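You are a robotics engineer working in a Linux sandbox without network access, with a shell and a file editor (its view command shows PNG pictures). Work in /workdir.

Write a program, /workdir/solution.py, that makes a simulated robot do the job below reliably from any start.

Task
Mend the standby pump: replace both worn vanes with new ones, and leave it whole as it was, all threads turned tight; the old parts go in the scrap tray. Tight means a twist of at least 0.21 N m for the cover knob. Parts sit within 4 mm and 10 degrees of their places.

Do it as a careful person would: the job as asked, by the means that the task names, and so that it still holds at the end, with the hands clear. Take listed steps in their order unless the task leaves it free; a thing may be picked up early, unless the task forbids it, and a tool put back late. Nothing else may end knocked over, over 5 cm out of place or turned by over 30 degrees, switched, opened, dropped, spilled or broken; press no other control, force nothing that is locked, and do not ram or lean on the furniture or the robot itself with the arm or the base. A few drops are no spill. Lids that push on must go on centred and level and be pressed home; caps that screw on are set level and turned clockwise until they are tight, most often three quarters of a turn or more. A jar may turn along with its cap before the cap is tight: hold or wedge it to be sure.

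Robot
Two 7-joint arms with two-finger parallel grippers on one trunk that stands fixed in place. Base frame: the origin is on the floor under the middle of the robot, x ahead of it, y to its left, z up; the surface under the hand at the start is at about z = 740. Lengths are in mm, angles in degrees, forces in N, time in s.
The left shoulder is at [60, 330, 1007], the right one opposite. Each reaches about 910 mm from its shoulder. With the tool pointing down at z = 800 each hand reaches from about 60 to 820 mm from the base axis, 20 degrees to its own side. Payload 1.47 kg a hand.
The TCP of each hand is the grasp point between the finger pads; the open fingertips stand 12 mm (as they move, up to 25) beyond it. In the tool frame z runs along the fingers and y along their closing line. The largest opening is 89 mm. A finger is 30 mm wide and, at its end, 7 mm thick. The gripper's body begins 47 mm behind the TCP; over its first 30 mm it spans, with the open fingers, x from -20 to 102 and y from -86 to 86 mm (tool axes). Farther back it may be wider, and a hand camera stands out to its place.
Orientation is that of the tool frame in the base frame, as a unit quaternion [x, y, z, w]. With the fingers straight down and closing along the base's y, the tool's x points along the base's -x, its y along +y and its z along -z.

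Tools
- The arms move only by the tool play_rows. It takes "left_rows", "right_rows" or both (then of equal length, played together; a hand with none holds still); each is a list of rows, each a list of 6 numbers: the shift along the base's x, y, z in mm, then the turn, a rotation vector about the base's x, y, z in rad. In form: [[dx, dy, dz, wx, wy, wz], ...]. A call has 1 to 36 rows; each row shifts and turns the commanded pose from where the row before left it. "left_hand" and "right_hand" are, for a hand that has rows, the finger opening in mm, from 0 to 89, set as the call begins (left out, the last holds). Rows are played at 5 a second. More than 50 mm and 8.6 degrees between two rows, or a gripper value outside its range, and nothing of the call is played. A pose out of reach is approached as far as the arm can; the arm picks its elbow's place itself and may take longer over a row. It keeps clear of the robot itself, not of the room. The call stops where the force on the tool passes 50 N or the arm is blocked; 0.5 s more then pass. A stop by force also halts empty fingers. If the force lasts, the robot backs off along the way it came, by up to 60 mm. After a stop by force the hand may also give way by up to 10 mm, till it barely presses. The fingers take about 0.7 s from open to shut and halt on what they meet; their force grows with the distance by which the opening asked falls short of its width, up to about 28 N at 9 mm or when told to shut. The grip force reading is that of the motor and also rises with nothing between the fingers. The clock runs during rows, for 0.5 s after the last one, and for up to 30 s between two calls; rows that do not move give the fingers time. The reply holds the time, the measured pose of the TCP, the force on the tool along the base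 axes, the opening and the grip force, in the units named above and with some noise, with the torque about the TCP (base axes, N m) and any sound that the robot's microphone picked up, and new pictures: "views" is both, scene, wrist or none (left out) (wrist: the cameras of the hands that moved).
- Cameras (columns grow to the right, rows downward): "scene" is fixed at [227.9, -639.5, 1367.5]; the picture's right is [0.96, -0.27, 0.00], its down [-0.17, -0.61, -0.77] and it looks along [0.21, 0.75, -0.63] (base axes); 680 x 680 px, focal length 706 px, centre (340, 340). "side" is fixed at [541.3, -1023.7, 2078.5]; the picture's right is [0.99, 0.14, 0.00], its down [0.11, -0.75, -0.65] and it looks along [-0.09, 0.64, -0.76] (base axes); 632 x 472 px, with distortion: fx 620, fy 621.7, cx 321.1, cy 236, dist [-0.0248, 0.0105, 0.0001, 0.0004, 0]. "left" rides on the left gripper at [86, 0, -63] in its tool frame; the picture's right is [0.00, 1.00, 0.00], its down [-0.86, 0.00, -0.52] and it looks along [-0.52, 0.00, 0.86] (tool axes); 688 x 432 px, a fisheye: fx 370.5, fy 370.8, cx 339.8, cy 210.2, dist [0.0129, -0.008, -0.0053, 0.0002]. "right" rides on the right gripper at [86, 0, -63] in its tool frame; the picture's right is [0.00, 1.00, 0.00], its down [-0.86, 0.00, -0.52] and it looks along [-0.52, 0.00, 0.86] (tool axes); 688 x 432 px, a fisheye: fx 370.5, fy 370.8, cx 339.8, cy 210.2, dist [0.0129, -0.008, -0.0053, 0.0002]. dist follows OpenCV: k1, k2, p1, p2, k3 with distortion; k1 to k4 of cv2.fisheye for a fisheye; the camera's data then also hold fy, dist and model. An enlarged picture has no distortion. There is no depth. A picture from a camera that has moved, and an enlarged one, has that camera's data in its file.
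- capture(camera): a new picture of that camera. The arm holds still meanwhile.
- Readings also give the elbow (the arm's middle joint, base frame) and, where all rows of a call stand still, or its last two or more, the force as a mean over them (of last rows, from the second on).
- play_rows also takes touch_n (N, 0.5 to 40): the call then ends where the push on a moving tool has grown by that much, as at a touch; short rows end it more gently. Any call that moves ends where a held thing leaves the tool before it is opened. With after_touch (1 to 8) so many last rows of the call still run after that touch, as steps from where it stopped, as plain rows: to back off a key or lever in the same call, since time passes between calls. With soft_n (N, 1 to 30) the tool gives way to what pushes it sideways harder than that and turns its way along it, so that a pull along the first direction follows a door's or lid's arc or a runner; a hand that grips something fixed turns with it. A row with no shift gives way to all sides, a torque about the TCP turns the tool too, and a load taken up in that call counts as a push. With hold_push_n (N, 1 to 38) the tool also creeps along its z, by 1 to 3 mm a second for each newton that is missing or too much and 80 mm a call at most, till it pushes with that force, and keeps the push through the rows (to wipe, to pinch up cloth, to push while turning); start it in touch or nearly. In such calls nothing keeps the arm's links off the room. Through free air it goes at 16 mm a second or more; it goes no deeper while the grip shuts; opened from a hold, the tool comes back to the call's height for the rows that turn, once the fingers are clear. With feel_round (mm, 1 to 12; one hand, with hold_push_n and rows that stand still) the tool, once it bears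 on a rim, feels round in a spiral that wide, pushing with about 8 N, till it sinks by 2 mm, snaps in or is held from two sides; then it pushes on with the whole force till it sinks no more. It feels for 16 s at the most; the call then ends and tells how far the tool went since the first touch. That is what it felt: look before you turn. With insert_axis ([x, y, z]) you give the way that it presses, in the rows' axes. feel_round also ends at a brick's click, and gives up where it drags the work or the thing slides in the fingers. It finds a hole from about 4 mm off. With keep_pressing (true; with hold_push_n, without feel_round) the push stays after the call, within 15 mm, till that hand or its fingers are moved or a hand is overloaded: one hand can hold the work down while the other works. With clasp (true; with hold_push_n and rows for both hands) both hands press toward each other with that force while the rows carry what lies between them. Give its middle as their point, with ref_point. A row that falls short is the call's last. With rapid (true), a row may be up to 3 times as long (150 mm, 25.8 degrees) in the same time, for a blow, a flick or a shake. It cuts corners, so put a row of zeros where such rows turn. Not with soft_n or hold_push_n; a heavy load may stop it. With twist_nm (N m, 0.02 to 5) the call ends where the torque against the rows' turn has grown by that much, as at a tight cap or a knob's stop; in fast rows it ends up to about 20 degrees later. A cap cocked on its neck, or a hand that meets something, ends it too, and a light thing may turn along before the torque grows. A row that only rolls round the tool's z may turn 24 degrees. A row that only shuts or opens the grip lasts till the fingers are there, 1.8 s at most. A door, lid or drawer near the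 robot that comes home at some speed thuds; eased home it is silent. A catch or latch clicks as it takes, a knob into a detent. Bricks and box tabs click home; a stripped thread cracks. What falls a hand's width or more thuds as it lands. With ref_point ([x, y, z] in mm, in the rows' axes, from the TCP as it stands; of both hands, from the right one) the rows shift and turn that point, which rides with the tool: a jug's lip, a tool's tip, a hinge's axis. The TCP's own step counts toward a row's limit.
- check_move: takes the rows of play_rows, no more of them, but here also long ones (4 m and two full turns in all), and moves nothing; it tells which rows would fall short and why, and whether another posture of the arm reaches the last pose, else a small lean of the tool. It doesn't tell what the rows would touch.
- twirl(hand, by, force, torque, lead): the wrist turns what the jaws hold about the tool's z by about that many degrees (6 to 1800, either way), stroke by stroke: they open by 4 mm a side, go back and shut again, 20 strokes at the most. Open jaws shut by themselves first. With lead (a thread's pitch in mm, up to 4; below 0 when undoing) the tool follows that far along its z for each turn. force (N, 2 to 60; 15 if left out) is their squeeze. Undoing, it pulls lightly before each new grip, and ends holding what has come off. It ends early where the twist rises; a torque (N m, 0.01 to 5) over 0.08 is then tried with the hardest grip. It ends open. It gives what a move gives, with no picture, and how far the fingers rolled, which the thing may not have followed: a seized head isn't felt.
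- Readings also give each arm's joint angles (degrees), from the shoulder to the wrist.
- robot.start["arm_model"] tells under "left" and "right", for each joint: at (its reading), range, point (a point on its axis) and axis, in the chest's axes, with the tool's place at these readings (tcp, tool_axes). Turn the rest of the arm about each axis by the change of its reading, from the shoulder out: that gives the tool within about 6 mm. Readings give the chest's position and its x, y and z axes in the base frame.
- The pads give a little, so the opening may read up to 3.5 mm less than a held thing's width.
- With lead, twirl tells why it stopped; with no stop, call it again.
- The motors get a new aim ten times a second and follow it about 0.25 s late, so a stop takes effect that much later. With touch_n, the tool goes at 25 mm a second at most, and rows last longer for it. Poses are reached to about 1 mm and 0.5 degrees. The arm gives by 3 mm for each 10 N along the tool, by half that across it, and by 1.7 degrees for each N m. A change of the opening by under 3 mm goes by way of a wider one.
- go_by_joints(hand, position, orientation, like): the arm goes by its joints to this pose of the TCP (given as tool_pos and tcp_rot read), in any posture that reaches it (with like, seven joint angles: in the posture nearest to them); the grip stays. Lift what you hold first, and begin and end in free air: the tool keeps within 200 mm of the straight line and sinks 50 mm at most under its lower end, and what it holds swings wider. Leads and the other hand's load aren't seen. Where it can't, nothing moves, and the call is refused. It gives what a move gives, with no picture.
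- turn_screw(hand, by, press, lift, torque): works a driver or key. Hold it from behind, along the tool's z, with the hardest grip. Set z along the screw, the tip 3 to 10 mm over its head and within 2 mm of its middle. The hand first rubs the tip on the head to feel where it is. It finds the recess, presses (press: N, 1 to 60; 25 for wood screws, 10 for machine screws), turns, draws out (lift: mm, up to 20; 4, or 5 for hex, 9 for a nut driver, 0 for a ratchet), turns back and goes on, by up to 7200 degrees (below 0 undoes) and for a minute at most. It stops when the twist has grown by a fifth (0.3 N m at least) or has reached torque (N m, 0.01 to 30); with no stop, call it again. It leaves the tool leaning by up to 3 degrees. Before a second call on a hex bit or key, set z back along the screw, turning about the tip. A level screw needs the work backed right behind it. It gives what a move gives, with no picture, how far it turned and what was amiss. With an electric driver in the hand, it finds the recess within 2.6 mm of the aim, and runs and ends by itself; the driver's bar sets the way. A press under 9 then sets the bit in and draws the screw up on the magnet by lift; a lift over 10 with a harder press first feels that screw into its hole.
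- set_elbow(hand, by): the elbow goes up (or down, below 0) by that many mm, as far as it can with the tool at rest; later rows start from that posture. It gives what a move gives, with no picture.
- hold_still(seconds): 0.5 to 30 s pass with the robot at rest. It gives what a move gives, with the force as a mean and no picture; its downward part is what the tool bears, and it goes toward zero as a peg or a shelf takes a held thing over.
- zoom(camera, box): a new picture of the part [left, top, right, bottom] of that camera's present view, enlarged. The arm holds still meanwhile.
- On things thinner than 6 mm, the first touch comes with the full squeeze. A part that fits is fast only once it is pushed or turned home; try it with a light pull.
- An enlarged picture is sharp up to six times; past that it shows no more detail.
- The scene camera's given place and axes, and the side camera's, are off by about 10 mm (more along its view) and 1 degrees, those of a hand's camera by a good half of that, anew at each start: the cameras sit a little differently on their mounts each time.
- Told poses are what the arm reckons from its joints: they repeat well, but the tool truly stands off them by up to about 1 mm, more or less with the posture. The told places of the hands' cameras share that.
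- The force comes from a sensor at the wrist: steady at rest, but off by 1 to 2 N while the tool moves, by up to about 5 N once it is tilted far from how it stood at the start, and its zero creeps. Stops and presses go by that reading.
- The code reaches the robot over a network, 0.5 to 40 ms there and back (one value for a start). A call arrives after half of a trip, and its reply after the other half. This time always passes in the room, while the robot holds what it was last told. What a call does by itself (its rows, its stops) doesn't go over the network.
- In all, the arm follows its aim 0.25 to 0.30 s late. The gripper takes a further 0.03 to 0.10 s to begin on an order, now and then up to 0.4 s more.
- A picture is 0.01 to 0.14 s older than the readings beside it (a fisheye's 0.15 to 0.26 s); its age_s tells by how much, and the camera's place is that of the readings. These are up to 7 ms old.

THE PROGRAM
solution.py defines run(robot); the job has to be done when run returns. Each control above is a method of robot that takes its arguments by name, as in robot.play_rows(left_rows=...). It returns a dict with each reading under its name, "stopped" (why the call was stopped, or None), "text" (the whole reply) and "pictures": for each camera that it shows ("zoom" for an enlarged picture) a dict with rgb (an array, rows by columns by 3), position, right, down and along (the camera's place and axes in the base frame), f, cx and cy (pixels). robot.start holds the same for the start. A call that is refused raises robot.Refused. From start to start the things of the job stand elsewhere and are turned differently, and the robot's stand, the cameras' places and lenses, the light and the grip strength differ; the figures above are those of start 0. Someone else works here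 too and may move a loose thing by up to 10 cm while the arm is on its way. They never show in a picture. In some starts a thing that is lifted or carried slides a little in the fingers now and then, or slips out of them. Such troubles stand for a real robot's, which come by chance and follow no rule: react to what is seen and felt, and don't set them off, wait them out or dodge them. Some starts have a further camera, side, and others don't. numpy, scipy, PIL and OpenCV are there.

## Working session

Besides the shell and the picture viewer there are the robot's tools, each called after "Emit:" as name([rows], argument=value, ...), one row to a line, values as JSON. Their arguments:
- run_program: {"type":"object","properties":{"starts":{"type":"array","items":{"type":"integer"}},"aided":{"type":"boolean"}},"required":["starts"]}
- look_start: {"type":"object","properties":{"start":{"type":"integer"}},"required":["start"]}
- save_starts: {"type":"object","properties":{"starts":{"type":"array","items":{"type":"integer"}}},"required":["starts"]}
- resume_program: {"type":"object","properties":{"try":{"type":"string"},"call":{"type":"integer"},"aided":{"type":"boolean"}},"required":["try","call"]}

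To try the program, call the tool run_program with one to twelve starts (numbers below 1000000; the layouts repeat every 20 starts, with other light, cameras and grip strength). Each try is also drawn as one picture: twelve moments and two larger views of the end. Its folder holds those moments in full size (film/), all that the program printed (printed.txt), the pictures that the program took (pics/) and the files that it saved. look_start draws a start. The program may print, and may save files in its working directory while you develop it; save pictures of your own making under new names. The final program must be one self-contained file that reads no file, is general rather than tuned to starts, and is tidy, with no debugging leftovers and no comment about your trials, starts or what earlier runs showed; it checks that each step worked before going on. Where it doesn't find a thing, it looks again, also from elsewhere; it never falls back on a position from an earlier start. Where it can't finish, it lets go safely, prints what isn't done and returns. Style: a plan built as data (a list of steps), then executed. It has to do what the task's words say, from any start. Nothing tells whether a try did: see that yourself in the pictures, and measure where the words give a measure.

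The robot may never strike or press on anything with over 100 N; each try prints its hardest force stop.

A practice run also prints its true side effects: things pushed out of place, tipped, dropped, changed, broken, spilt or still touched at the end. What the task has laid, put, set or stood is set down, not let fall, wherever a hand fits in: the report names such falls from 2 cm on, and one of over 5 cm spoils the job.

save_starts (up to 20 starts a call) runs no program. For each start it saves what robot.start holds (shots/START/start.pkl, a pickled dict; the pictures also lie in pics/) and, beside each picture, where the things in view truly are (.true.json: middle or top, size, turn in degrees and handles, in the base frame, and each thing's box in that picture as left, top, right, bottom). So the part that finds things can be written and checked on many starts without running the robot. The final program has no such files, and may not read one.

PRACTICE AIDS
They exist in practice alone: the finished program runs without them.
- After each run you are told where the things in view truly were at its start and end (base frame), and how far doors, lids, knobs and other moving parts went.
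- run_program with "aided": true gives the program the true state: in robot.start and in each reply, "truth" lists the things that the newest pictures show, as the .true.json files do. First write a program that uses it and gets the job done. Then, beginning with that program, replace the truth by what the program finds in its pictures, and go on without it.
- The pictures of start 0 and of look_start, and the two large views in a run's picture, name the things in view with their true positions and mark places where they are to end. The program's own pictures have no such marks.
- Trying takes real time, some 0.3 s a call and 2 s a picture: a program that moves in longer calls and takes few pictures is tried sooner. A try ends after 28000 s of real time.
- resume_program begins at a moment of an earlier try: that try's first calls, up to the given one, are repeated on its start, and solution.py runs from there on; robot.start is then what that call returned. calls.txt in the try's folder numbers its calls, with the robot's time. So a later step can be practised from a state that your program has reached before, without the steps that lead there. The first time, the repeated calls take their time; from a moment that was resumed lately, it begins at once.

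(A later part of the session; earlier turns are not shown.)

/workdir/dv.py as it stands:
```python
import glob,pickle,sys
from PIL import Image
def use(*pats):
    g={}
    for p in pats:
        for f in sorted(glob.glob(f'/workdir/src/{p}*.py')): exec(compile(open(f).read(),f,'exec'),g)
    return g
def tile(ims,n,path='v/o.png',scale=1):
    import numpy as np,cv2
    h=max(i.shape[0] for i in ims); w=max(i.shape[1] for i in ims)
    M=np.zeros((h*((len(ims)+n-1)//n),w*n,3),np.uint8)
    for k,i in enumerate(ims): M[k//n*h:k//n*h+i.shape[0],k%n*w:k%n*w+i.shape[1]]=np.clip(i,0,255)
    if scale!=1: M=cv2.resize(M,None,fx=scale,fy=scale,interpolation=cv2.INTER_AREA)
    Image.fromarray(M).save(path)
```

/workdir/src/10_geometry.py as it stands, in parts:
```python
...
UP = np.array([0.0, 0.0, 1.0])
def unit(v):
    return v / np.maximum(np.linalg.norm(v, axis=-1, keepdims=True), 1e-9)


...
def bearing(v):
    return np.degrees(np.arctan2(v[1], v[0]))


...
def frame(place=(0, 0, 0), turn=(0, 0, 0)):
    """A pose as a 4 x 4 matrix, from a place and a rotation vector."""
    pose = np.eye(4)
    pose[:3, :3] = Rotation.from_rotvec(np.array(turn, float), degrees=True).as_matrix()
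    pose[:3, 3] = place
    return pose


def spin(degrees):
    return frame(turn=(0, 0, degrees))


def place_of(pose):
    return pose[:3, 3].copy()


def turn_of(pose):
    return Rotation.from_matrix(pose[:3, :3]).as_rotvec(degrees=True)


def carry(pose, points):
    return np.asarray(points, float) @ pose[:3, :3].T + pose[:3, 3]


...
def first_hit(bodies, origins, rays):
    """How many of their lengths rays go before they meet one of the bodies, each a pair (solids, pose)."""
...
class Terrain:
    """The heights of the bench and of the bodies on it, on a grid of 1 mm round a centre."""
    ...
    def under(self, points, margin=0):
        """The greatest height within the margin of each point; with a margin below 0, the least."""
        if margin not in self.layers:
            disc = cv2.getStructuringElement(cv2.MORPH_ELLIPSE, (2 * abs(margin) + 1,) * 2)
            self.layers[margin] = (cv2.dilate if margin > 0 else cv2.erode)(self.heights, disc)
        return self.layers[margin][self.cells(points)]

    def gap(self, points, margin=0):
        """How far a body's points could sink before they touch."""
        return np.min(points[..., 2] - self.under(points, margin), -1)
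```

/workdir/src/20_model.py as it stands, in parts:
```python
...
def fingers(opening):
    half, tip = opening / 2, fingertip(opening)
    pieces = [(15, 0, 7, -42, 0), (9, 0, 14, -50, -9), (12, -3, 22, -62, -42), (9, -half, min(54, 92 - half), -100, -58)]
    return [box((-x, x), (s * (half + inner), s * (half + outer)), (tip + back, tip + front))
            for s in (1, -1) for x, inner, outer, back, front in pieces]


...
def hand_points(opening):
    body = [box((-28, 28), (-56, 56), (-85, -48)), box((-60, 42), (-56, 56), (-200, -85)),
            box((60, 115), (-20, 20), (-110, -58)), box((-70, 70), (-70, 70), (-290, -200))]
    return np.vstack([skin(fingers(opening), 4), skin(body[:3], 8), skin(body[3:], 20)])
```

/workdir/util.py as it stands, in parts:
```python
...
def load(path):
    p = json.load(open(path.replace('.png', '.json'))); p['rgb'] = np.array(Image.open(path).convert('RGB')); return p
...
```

```bash
cd /workdir; cat > src/30_vision.py <<'E'
# ---------------------------------------------------------------- pictures

class View:
    """A picture with its camera; mount is the correction to the camera's told pose, own what the hand covers."""

    def __init__(self, picture, mount=np.eye(4), own=()):
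        self.picture, self.mount, self.own = picture, mount, list(own)
        self.rgb = cv2.GaussianBlur(picture["rgb"].astype(np.float32), (0, 0), 0.8)
        self.told = frame(picture["position"])
        axes = np.array([picture["right"], picture["down"], picture["along"]]).T
        self.told[:3, :3] = Rotation.from_matrix(axes).as_matrix()
        self.focal = np.array([picture["f"], picture.get("fy", picture["f"])])
        self.centre = np.array([picture["cx"], picture["cy"]]) - 0.5
        self.size = np.array(self.rgb.shape[1::-1])

    @property
    def pose(self):
        return self.told @ self.mount

    @property
    def eye(self):
        return place_of(self.pose)

    def spread(self, angle):
        """The distance from the picture's centre, in focal lengths, of rays at this angle to the axis."""
        k = self.picture.get("dist", [0.0] * 4)
        if self.picture.get("model") == "fisheye":
            angle = np.minimum(angle, 1.5)
            return angle * np.polyval([*k[3::-1], 1], angle ** 2)
        slope = np.tan(np.minimum(angle, 1.3))
        return slope * np.polyval([k[1], k[0], 1], np.minimum(slope ** 2, 1))

    def project(self, points):
        local = carry(inv(self.pose), points)
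        off = np.hypot(local[..., 0], local[..., 1]) + 1e-9
        scale = self.spread(np.arctan2(off, local[..., 2])) / off
        return local[..., :2] * scale[..., None] * self.focal + self.centre

    def rays(self, pixels):
        flat = (np.asarray(pixels, float) - self.centre) / self.focal
        angles = np.linspace(0, 1.3, 600)
        angle = np.interp(norm(flat, axis=-1, keepdims=True), self.spread(angles), angles)
        return np.concatenate([unit(flat) * np.sin(angle), np.cos(angle)], -1) @ self.pose[:3, :3].T

    def on_level(self, pixels, z):
        rays = self.rays(pixels)
        return self.eye + rays * (z - self.eye[2]) / np.minimum(rays[..., 2:], -1e-3)

    def pixels_per_mm(self, point):
        return self.focal[0] / norm(point - self.eye)

    def shows(self, pixels, margin=3):
        return np.all((pixels >= margin) & (pixels < self.size - 1 - margin), -1)

    def sees(self, points, bodies=()):
        """Which points lie in the picture and are covered neither by the bodies nor by the hand."""
        return self.shows(self.project(points)) & (first_hit([*bodies, *self.own], points, self.eye - points) > 1)


def sample(image, pixels):
    """The image's values at pixels given in an array of any shape."""
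    flat = pixels.astype(np.float32).reshape(-1, 2)
    grid = np.resize(flat, (len(flat) // 512 + 1, 512, 2))
    values = cv2.remap(image, grid, None, cv2.INTER_LINEAR, borderMode=cv2.BORDER_REPLICATE)
    return values.reshape(-1, *image.shape[2:])[:len(flat)].reshape(pixels.shape[:-1] + image.shape[2:])


def redness(rgb):
    return (rgb[..., 0] - rgb[..., 1:].max(-1)) / (rgb[..., 0] + 12)


def outline(view, solids, pose, blockers=(), creases=False):
    """The visible points on a body's edges, in its own frame, with their pixels and outward normals."""
    points, tangents, faces = (np.vstack([getattr(s, k) for s in solids]) for k in ("points", "tangents", "faces"))
    facing = np.einsum("nij,nj->ni", faces, carry(inv(pose), view.eye) - points) > 0
    keep = facing[:, 0] != facing[:, 1]
    if creases:
        keep |= facing.all(1) & (np.sum(faces[:, 0] * faces[:, 1], 1) < 0.5)
    keep[keep] = view.sees(carry(pose, points[keep]), [(solids, pose), *blockers])
    points, tangents, faces = points[keep], tangents[keep], faces[keep]
    pixels = view.project(carry(pose, points))
    along = unit(view.project(carry(pose, points + 0.1 * tangents)) - pixels)
    normals = np.stack([along[:, 1], -along[:, 0]], 1)
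    outward = view.project(carry(pose, points + 0.1 * faces.sum(1))) - pixels
    return points, pixels, normals * np.where(np.sum(normals * outward, 1, keepdims=True) < 0, -1, 1)


def find_edges(view, pixels, normals, reach, tint=None):
    """How far along each normal the picture's edge lies, in pixels, and how much each finding counts.

    With a tint, only steps from a high to a low value of it are taken; else any change of colour."""
    steps = np.arange(-np.ceil(reach) - 1.5, np.ceil(reach) + 1.51, 0.5)
    side = np.stack([-normals[:, 1], normals[:, 0]], 1)
    line = pixels[:, None] + steps[:, None] * normals[:, None]
    colours = sum(sample(view.rgb, line + k * side[:, None]) for k in (-1.5, 0, 1.5)) / 3
    if tint:
        slope = np.maximum(tint(colours[:, :-2]) - tint(colours[:, 2:]), 0)
    else:
        slope = norm(colours[:, 2:] - colours[:, :-2], axis=-1) / (colours.mean((1, 2))[:, None] + 30)
    steps = steps[1:-1]
    peaks = (slope[:, 1:-1] >= slope[:, :-2]) & (slope[:, 1:-1] > slope[:, 2:])
    merit = peaks * np.sqrt(slope[:, 1:-1]) * np.exp(-0.7 * (steps[1:-1] / reach) ** 2)
    best, rows = merit.argmax(1) + 1, np.arange(len(pixels))
    before, peak, after = (slope[rows, best + k] for k in (-1, 0, 1))
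    offsets = steps[best] + 0.25 * (after - before) / np.maximum(2 * peak - before - after, 1e-6)
    return np.clip(offsets, -reach, reach), np.clip((peak - 0.015) / 0.05, 0, 1) * (merit.max(1) > 0)


Piece = namedtuple("Piece", "solids pose tint creases", defaults=(np.eye(4), None, False))
Fit = namedtuple("Fit", "pose support")


def fit_edges(views, pieces, pose, spreads, reaches, blockers=(), mount_spreads=()):
    """Moves a body, and with mount_spreads the views' mount too, till its edges lie on the pictures'.

    The spreads tell how far the given pose may be off along and about its own axes. Edges are sought
    within each of the reaches in turn. The support is the share of the edge that the pictures bear out."""
    start_mount = views[0].mount
    scales = np.array([*spreads, *mount_spreads], float)
    change = np.zeros(len(scales))

    def posed(x):
        x = x * scales
        if mount_spreads:
            for view in views:
                view.mount = start_mount @ frame(x[6:9], x[9:])
        return pose @ frame(x[:3], x[3:6])

    def misses(x):
        body = posed(x)
        return np.concatenate([np.sum((view.project(carry(body, points)) - targets) * normals, 1)
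                               for view, points, targets, normals, _ in found])

    support = 0.0
    for reach in reaches:
        body, found = posed(change), []
        for view, piece in itertools.product(views, pieces):
            others = [(p.solids, body @ p.pose) for p in pieces if p is not piece]
            points, pixels, normals = outline(view, piece.solids, body @ piece.pose, [*others, *blockers], piece.creases)
            if len(points):
                scale = view.pixels_per_mm(place_of(body @ piece.pose))
                offsets, weights = find_edges(view, pixels, normals, max(reach * scale, 2), piece.tint)
                targets = pixels + offsets[:, None] * normals
                found.append((view, carry(piece.pose, points), targets, normals / scale, weights))
        if not found:
            return Fit(body, 0.0)
        trust = np.concatenate([f[-1] for f in found])
        miss = misses(change)
        slopes = np.array([misses(change + 1e-3 * e) - miss for e in np.eye(len(change))]).T / 1e-3
        step = np.zeros(len(change))
        for width in (0.6, 0.4, 0.3, 0.3, 0.3):
            weights = trust / (1 + ((miss + slopes @ step) / (width * reach)) ** 2) ** 2
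            normal = slopes.T @ (slopes * weights[:, None]) + np.eye(len(change))
            step = -np.linalg.solve(normal, slopes.T @ (weights * miss) + change)
        change = change + step
        support = float(np.mean(trust * (np.abs(misses(change)) < 0.5 * reach)))
    return Fit(posed(change), support)


def knob_pairs(view, height):
    """Rough poses of the pump, from pairs of red patches that stand as far apart as its studs."""
    count, _, stats, centres = cv2.connectedComponentsWithStats((redness(view.rgb) > 0.3).astype(np.uint8))
    places = view.on_level(centres, height + STUD_TOP)
    areas = stats[:, cv2.CC_STAT_AREA] / np.array([view.pixels_per_mm(place) for place in places]) ** 2
    for a, b in itertools.combinations([places[i] for i in range(1, count) if 400 < areas[i] < 2000], 2):
        if abs(norm(a - b) - STUD_SPAN) < 20:
            yield frame((a + b) / 2 - STUD_TOP * UP, (0, 0, bearing(a - b) % 180 - 90))
E
cat > src/40_arm.py <<'E'
# ---------------------------------------------------------------- arms

class Trouble(Exception):
    """A step has not worked; it may be tried again."""


class Dropped(Trouble):
    """What the hand held has left it."""


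DOWN = frame(turn=(0, 180, 0))
STILL = [0.0] * 6
OPEN = 89


def tool(place, yaw, swing=(0, 0)):
    """The pose of a tool that points down, is swung about x and y and then turned by the yaw."""
    return frame(place, (0, 0, yaw)) @ frame(turn=(*swing, 0)) @ DOWN


def coordinates(pose, near):
    """A tool's place, yaw and swing as six numbers, with the yaw within half a turn of the given one."""
    _, _, z, w = Rotation.from_matrix((pose @ DOWN)[:3, :3]).as_quat()
    yaw = near + (np.degrees(2 * np.arctan2(z, w)) - near + 180) % 360 - 180
    return np.array([*place_of(pose), yaw, *turn_of(spin(-yaw) @ pose @ DOWN)[:2]])


def pose_at(state):
    return tool(state[:3], state[3], state[4:])


def paced(states, shift, turn):
    """States along a polyline, none further from the one before than the shift and the turn."""
    steps = np.diff(states, axis=0)
    costs = np.maximum(norm(steps[:, :3], axis=1) / shift, (abs(steps[:, 3]) + norm(steps[:, 4:], axis=1)) / turn)
    clock = np.r_[0, np.cumsum(costs)]
    ticks = np.linspace(0, clock[-1], int(clock[-1]) + 2)
    return np.stack([np.interp(ticks, clock, column) for column in np.transpose(states)], 1)


def rows_through(states):
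    poses = [pose_at(state) for state in states]
    return [np.r_[place_of(b) - place_of(a), np.radians(turn_of(b @ inv(a)))].tolist() for a, b in zip(poses, poses[1:])]


class Arm:
    """One arm with its hand and camera. While it holds a part, that part's pose rides with the tool."""

    def __init__(self, robot, side):
        self.robot, self.side, self.readings = robot, side, dict(robot.start)
        self.sign = 1 if side == "left" else -1
        self.mid_yaw = 150 * self.sign
        self.mount = np.eye(4)
        self.load, self.hold, self.width = None, None, 0.0
        self.first_pose, self.first_view = self.pose, View(robot.start["pictures"][side])
        self.home = np.array([280, 470 * self.sign, self.place[2]])

    def read(self, name):
        return np.array(self.readings[f"{self.side}_{name}"], float)

    @property
    def place(self):
        return self.read("tool_pos")

    @property
    def pose(self):
        return frame(self.place, Rotation.from_quat(self.read("tcp_rot")).as_rotvec(degrees=True))

    @property
    def opening(self):
        return int(round(float(self.read("opening"))))

    @property
    def state(self):
        return coordinates(self.pose, self.mid_yaw + self.sign * self.read("joint angles")[6])

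    def aim(self, pose):
        return coordinates(pose, self.mid_yaw)

    def call(self, control, **arguments):
        """Runs a control and returns why it stopped, if it did."""
        reply = getattr(self.robot, control)(**arguments)
        self.readings.update(reply)
        stopped = reply["stopped"] or ""
        if self.load:
            part = self.load
            part.pose = self.pose @ self.hold
            if self.opening < 0.6 * self.width or "left the tool" in stopped:
                self.load, part.known = None, False
                raise Dropped(f"the {part.name} slipped out of the {self.side} hand")
        return stopped

    def play(self, rows, opening=None, **options):
        if opening is not None:
            options[f"{self.side}_hand"] = opening
        for first in range(0, len(rows), 36):
            stopped = self.call("play_rows", **{f"{self.side}_rows": rows[first:first + 36]}, **options)
            if stopped:
                return stopped
        return ""

    def set_opening(self, opening):
        self.play([STILL] * 4, opening)

    def follow(self, states, speed, **options):
        return self.play(rows_through(paced(states, speed / 5, 8)) + [STILL] * 2, **options)

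    def move(self, pose, speed=60, **options):
        return self.follow([self.state, self.aim(pose)], speed, **options)

    def settle(self, pose, within=0.4):
        """Comes to a pose close by, as exactly as the arm can."""
        for _ in range(3):
            miss = inv(pose) @ self.pose
            if norm(place_of(miss)) < within and norm(turn_of(miss)) < 0.7 * within:
                break
            self.move(pose, 30)

    def feel(self, pose, force, speed=15):
        """Moves toward a pose till the tool meets something; tells whether it did."""
        return bool(self.move(pose, speed, touch_n=force))

    def reaches(self, *poses):
        states = paced([self.state, *map(self.aim, poses)], 300, 60)
        try:
            return "short" not in self.robot.check_move(**{f"{self.side}_rows": rows_through(states)})["text"]
        except self.robot.Refused:
            return False

    def travel(self, goal, terrain, opening=None):
        """Goes to a pose over whatever stands between; a load is carried low and slowly."""
        points = hand_points(self.opening)
        if opening is not None:
            points = np.vstack([points, hand_points(opening)])
        margin, speed = (9, 80) if self.load else (16, 180)
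        if self.load:
            points = np.vstack([points, carry(self.hold, self.load.kind.skin)])
        start, end = self.state, self.aim(goal)
        path = paced([start, np.r_[end[:2], start[2], end[3:]]], 5, 3)
        needed = np.array([s[2] + margin - terrain.gap(carry(pose_at(s), points), margin) for s in path])
        needed = np.r_[start[2], np.maximum(needed[:-1], needed[1:]), end[2]]
        levels = np.minimum(np.maximum.accumulate(needed), np.maximum.accumulate(needed[::-1])[::-1])
        states = np.repeat(path, 2, 0)
        states[:, 2] = np.repeat(levels, 2)[1:-1]
        stopped = self.follow(states, speed, opening=opening)
        if stopped:
            raise Trouble(f"the {self.side} arm was stopped on its way: {stopped}")

    def viewpoint(self, target, yaw, pitch, distance):
        """The tool's pose from which the camera sees the target a little above the picture's middle."""
        camera = tool((0, 0, 0), yaw, (0, pitch)) @ inv(self.first_pose) @ self.first_view.told
        return tool(target - carry(camera, distance * unit(np.array([0, -0.1, 1]))), yaw, (0, pitch))

    def look(self, points=None):
        """A picture from the hand's camera; given points, an enlarged one that shows them."""
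        box_ = None if points is None else self.framing(points)
        if box_:
            reply = self.robot.zoom(camera=self.side, box=box_)
        else:
            reply = self.robot.capture(camera=self.side)
        return View(next(iter(reply["pictures"].values())), self.mount, [(fingers(self.opening), self.pose)])

    def framing(self, points):
        """The square of the camera's picture that holds the points, or None if they need all of it."""
        lens = self.first_view
        lens.mount = self.mount
        pixels = np.clip(lens.project(carry(self.first_pose @ inv(self.pose), points)), 0, lens.size)
        side = max(np.ptp(pixels, axis=0).max() + 70, 200)
        if side > lens.size.min():
            return None
        corner = np.clip((pixels.min(0) + pixels.max(0) - side) / 2, 0, lens.size - side)
        return [int(v) for v in (*corner, *(corner + side))]
E
python3 - <<'E'
from dv import *
g=use('00','10','20','30'); globals().update(g)
import json
for s in range(20):
    st=pickle.load(open(f'shots/{s}/start.pkl','rb'))
    print(s,np.round(st['left_tool_pos']),np.round(st['right_tool_pos']),st['chest position'],{c:[(*np.round(p[:2,3]).astype(int).tolist(),int(turn_of(p)[2])) for p in knob_pairs(View(pic),740)] for c,pic in st['pictures'].items()})
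E
```

```text
0 [ 426.  181. 1059.] [ 362. -149. 1099.] [0.1, -0.0, 1006.9] {'scene': [(414, 28, 0)], 'right': [(415, 16, 0)], 'left': [(424, 21, -1)], 'side': [(433, -17, 0)]}
1 [ 362.  149. 1088.] [ 436. -158. 1064.] [0.2, -0.1, 1007.0] {'scene': [(417, 11, 0)], 'right': [(423, 9, 0)], 'left': [(422, 12, 0)], 'side': [(416, 15, 0)]}
2 [ 431.  245. 1086.] [ 376. -109. 1070.] [-0.0, 0.1, 1007.1] {'scene': [(436, 27, 0)], 'right': [(417, 3, 0)], 'left': [(426, 24, 0)], 'side': [(417, 21, 0)]}
3 [ 360.  154. 1110.] [ 367. -137. 1135.] [0.1, -0.1, 1007.1] {'scene': [(423, 19, 0)], 'right': [(415, 13, 0)], 'left': [(419, 17, 0)], 'side': [(424, 7, 0)]}
4 [ 336.  201. 1114.] [ 374. -116. 1130.] [-0.1, 0.1, 1007.1] {'scene': [(437, 11, 0)], 'right': [(414, 7, 0)], 'left': [(427, -8, 0)], 'side': [(418, 11, 0)]}
5 [ 410.  215. 1054.] [ 423. -190. 1033.] [0.0, 0.0, 1006.8] {'scene': [(420, 12, 0)], 'right': [(417, 0, 1)], 'left': [(418, 25, 0)], 'side': [(429, -2, 0)]}
6 [ 461.  358. 1124.] [ 458.  -68. 1029.] [-0.0, 0.2, 1006.9] {'scene': [(481, 109, 0)], 'right': [(472, 102, 0)], 'left': [(462, 117, 0)], 'side': [(474, 131, 0)]}
7 [ 368.  134. 1095.] [ 424. -186. 1042.] [0.1, 0.0, 1007.1] {'scene': [(407, -39, 0)], 'right': [(412, -35, 0)], 'left': [(416, -49, 0)], 'side': [(421, -32, 0)]}
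8 [ 352.  174. 1132.] [ 382.  -89. 1117.] [-0.1, -0.1, 1007.0] {'scene': [(414, 32, 0)], 'right': [(418, 7, 0)], 'left': [(417, 1, 0)], 'side': [(410, 14, 0)]}
9 [ 394.  242. 1092.] [ 422. -189. 1086.] [-0.0, 0.0, 1007.0] {'scene': [(408, 2, 0)], 'right': [(420, 11, 0)], 'left': [(420, 10, 0)], 'side': [(406, 5, 0)]}
10 [ 455.  240. 1052.] [ 421. -191. 1063.] [-0.1, 0.2, 1006.8] {'scene': [(431, 34, 0)], 'right': [(415, 2, 0)], 'left': [(417, 24, 0)], 'side': [(420, 16, 0)]}
11 [ 413.  395. 1035.] [ 391.  -25. 1052.] [-0.2, 0.1, 1007.0] {'scene': [(415, 123, 0)], 'right': [(419, 110, 0)], 'left': [], 'side': [(414, 106, 0)]}
12 [ 330.  325. 1138.] [ 387.  -57. 1068.] [-0.1, 0.0, 1007.1] {'scene': [(475, 131, 0)], 'right': [(462, 110, 0)], 'left': [(469, 106, 0)], 'side': [(475, 112, 0)]}
13 [ 411.  214. 1075.] [ 358. -158. 1134.] [-0.0, 0.1, 1006.9] {'scene': [(395, 58, 0)], 'right': [(415, 3, 0)], 'left': [(412, 14, 0)], 'side': [(410, 16, 0)]}
14 [ 479.  131. 1056.] [ 434. -230. 1118.] [-0.1, 0.0, 1006.9] {'scene': [(430, -73, 0)], 'right': [(422, -91, 0)], 'left': [(424, -85, 0)], 'side': [(410, -89, 0)]}
15 [ 423.  274. 1043.] [ 379. -100. 1086.] [-0.1, -0.0, 1006.8] {'scene': [(429, 3, 0)], 'right': [(421, 14, 0)], 'left': [(422, 6, 0)], 'side': [(416, -17, 0)]}
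16 [ 379.  266. 1073.] [ 457.  -72. 1047.] [-0.0, -0.0, 1006.9] {'scene': [(399, 44, 0)], 'right': [(419, 55, 0)], 'left': [(426, 60, 0)], 'side': [(410, 46, -1)]}
17 [ 390.  249. 1091.] [ 424. -185. 1066.] [-0.0, 0.0, 1007.0] {'scene': [(419, 4, 0)], 'right': [(418, 10, 0)], 'left': [(413, 14, 0)], 'side': [(409, 17, 0)]}
18 [ 400.  234. 1052.] [ 380.  -95. 1134.] [-0.0, -0.1, 1007.0] {'scene': [(432, 18, 0)], 'right': [(418, 11, 0)], 'left': [(422, 12, 0)], 'side': [(421, 21, 0)]}
19 [ 372.  124. 1114.] [ 401. -231. 1103.] [0.0, -0.1, 1007.0] {'scene': [(411, -87, 0)], 'right': [(426, -94, 0)], 'left': [(417, -88, 0)], 'side': [(421, -95, 0)]}
```

```bash
cd /workdir; python3 - <<'E'
s=open('src/10_geometry.py').read()
s=s.replace('''            disc = cv2.getStructuringElement(cv2.MORPH_ELLIPSE, (2 * abs(margin) + 1,) * 2)
            self.layers[margin] = (cv2.dilate if margin > 0 else cv2.erode)(self.heights, disc)
''','''            square = np.ones((2 * abs(margin) + 1,) * 2, np.uint8)
            self.layers[margin] = (cv2.dilate if margin > 0 else cv2.erode)(self.heights, square)
''').replace('np.linalg.norm','norm')
open('src/10_geometry.py','w').write(s)
s=open('src/40_arm.py').read()
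s=s.replace('''        margin, speed = (9, 80) if self.load else (16, 180)
''','''        margin, speed = (9, 80) if self.load else (30, 170)
''').replace('''        needed = np.r_[start[2], np.maximum''','''        if not self.load:
            needed = np.maximum(needed, np.linspace(start[2], end[2], len(path)))
        needed = np.r_[start[2], np.maximum''')
open('src/40_arm.py','w').write(s)
E
cat > mk.py <<'E'
import sys,glob
src='\n\n'.join(open(f).read() for f in sorted(glob.glob('/workdir/src/*.py')))
for t in sys.argv[1:]: src+='\n\n'+open(t).read()
open('/workdir/solution.py','w').write(src)
E
mkdir -p x; cat > x/survey.py <<'E'
import pickle,time
np.set_printoptions(precision=2, suppress=True, linewidth=200)
def run(robot):
    arms={s:Arm(robot,s) for s in('left','right')}
    pump=next(p for c in('right','left','scene') for p in knob_pairs(View(robot.start['pictures'][c]),740))
    out={'truth':robot.start['truth']}
    P=[t for t in robot.start['truth'] if t['name']=='pump cover'][0]['centre']
    knobs=[Piece(KNOB,frame(np.array(p)+EAR_TOP*UP),redness) for p in STUD_PLACES]; cover=[Piece(COVER,frame(RIM*UP))]
    T=Terrain(place_of(pump),[(PUMP+KEEP_OUT,pump)]+[(p.solids,pump@p.pose) for p in knobs+cover])
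    for a in arms.values(): a.travel(tool(a.home,a.state[3]),T)
    for side in('right','left'):
        a=arms[side]; views=[]
        for yaw,pitch,dist in((30,0,225),(80,35,235),(130,0,320),(180,0,205),(225,35,240),(270,-12,240)):
            a.travel(a.viewpoint(carry(pump,80*UP),a.sign*yaw,pitch,dist),T); views.append(a.look())
            print(a.state, 'short' in a.readings['text'] or 'reach' in a.readings['text'], T.gap(carry(a.pose,hand_points(89)),10))
        out[side]=[(v.picture,v.own[0][1]) for v in views]; t=time.time()
        f=fit_edges(views,knobs,pump,[10,10,10,.01,.01,3],(16,10,6,4,2.5),mount_spreads=[6,6,6,1,1,1])
        f=fit_edges(views,knobs+cover,f.pose,[10,10,10,.01,.01,3],(2.5,1.5,1),mount_spreads=[6,6,6,1,1,1])
        a.mount=views[0].mount; out[side+'_fit']=(f.pose,a.mount)
        print('FIT',side,place_of(f.pose)-[*P[:2],740],turn_of(f.pose)[2],place_of(a.mount),turn_of(a.mount),f.support,time.time()-t)
        for tag,tg,yaw in(('holder',(-10,220,20),180),('front',(-130,100,0),150)) if side=='left' else (('tray',(0,-230,0),-150),):
            a.travel(a.viewpoint(carry(pump,tg),yaw,15,300),T); v=a.look(); out[tag]=(v.picture,v.own[0][1])
        a.travel(tool(a.home,a.state[3]),T)
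    pickle.dump(out,open('survey.pkl','wb'))
E
python3 mk.py x/survey.py
```

```text
(no output)
```

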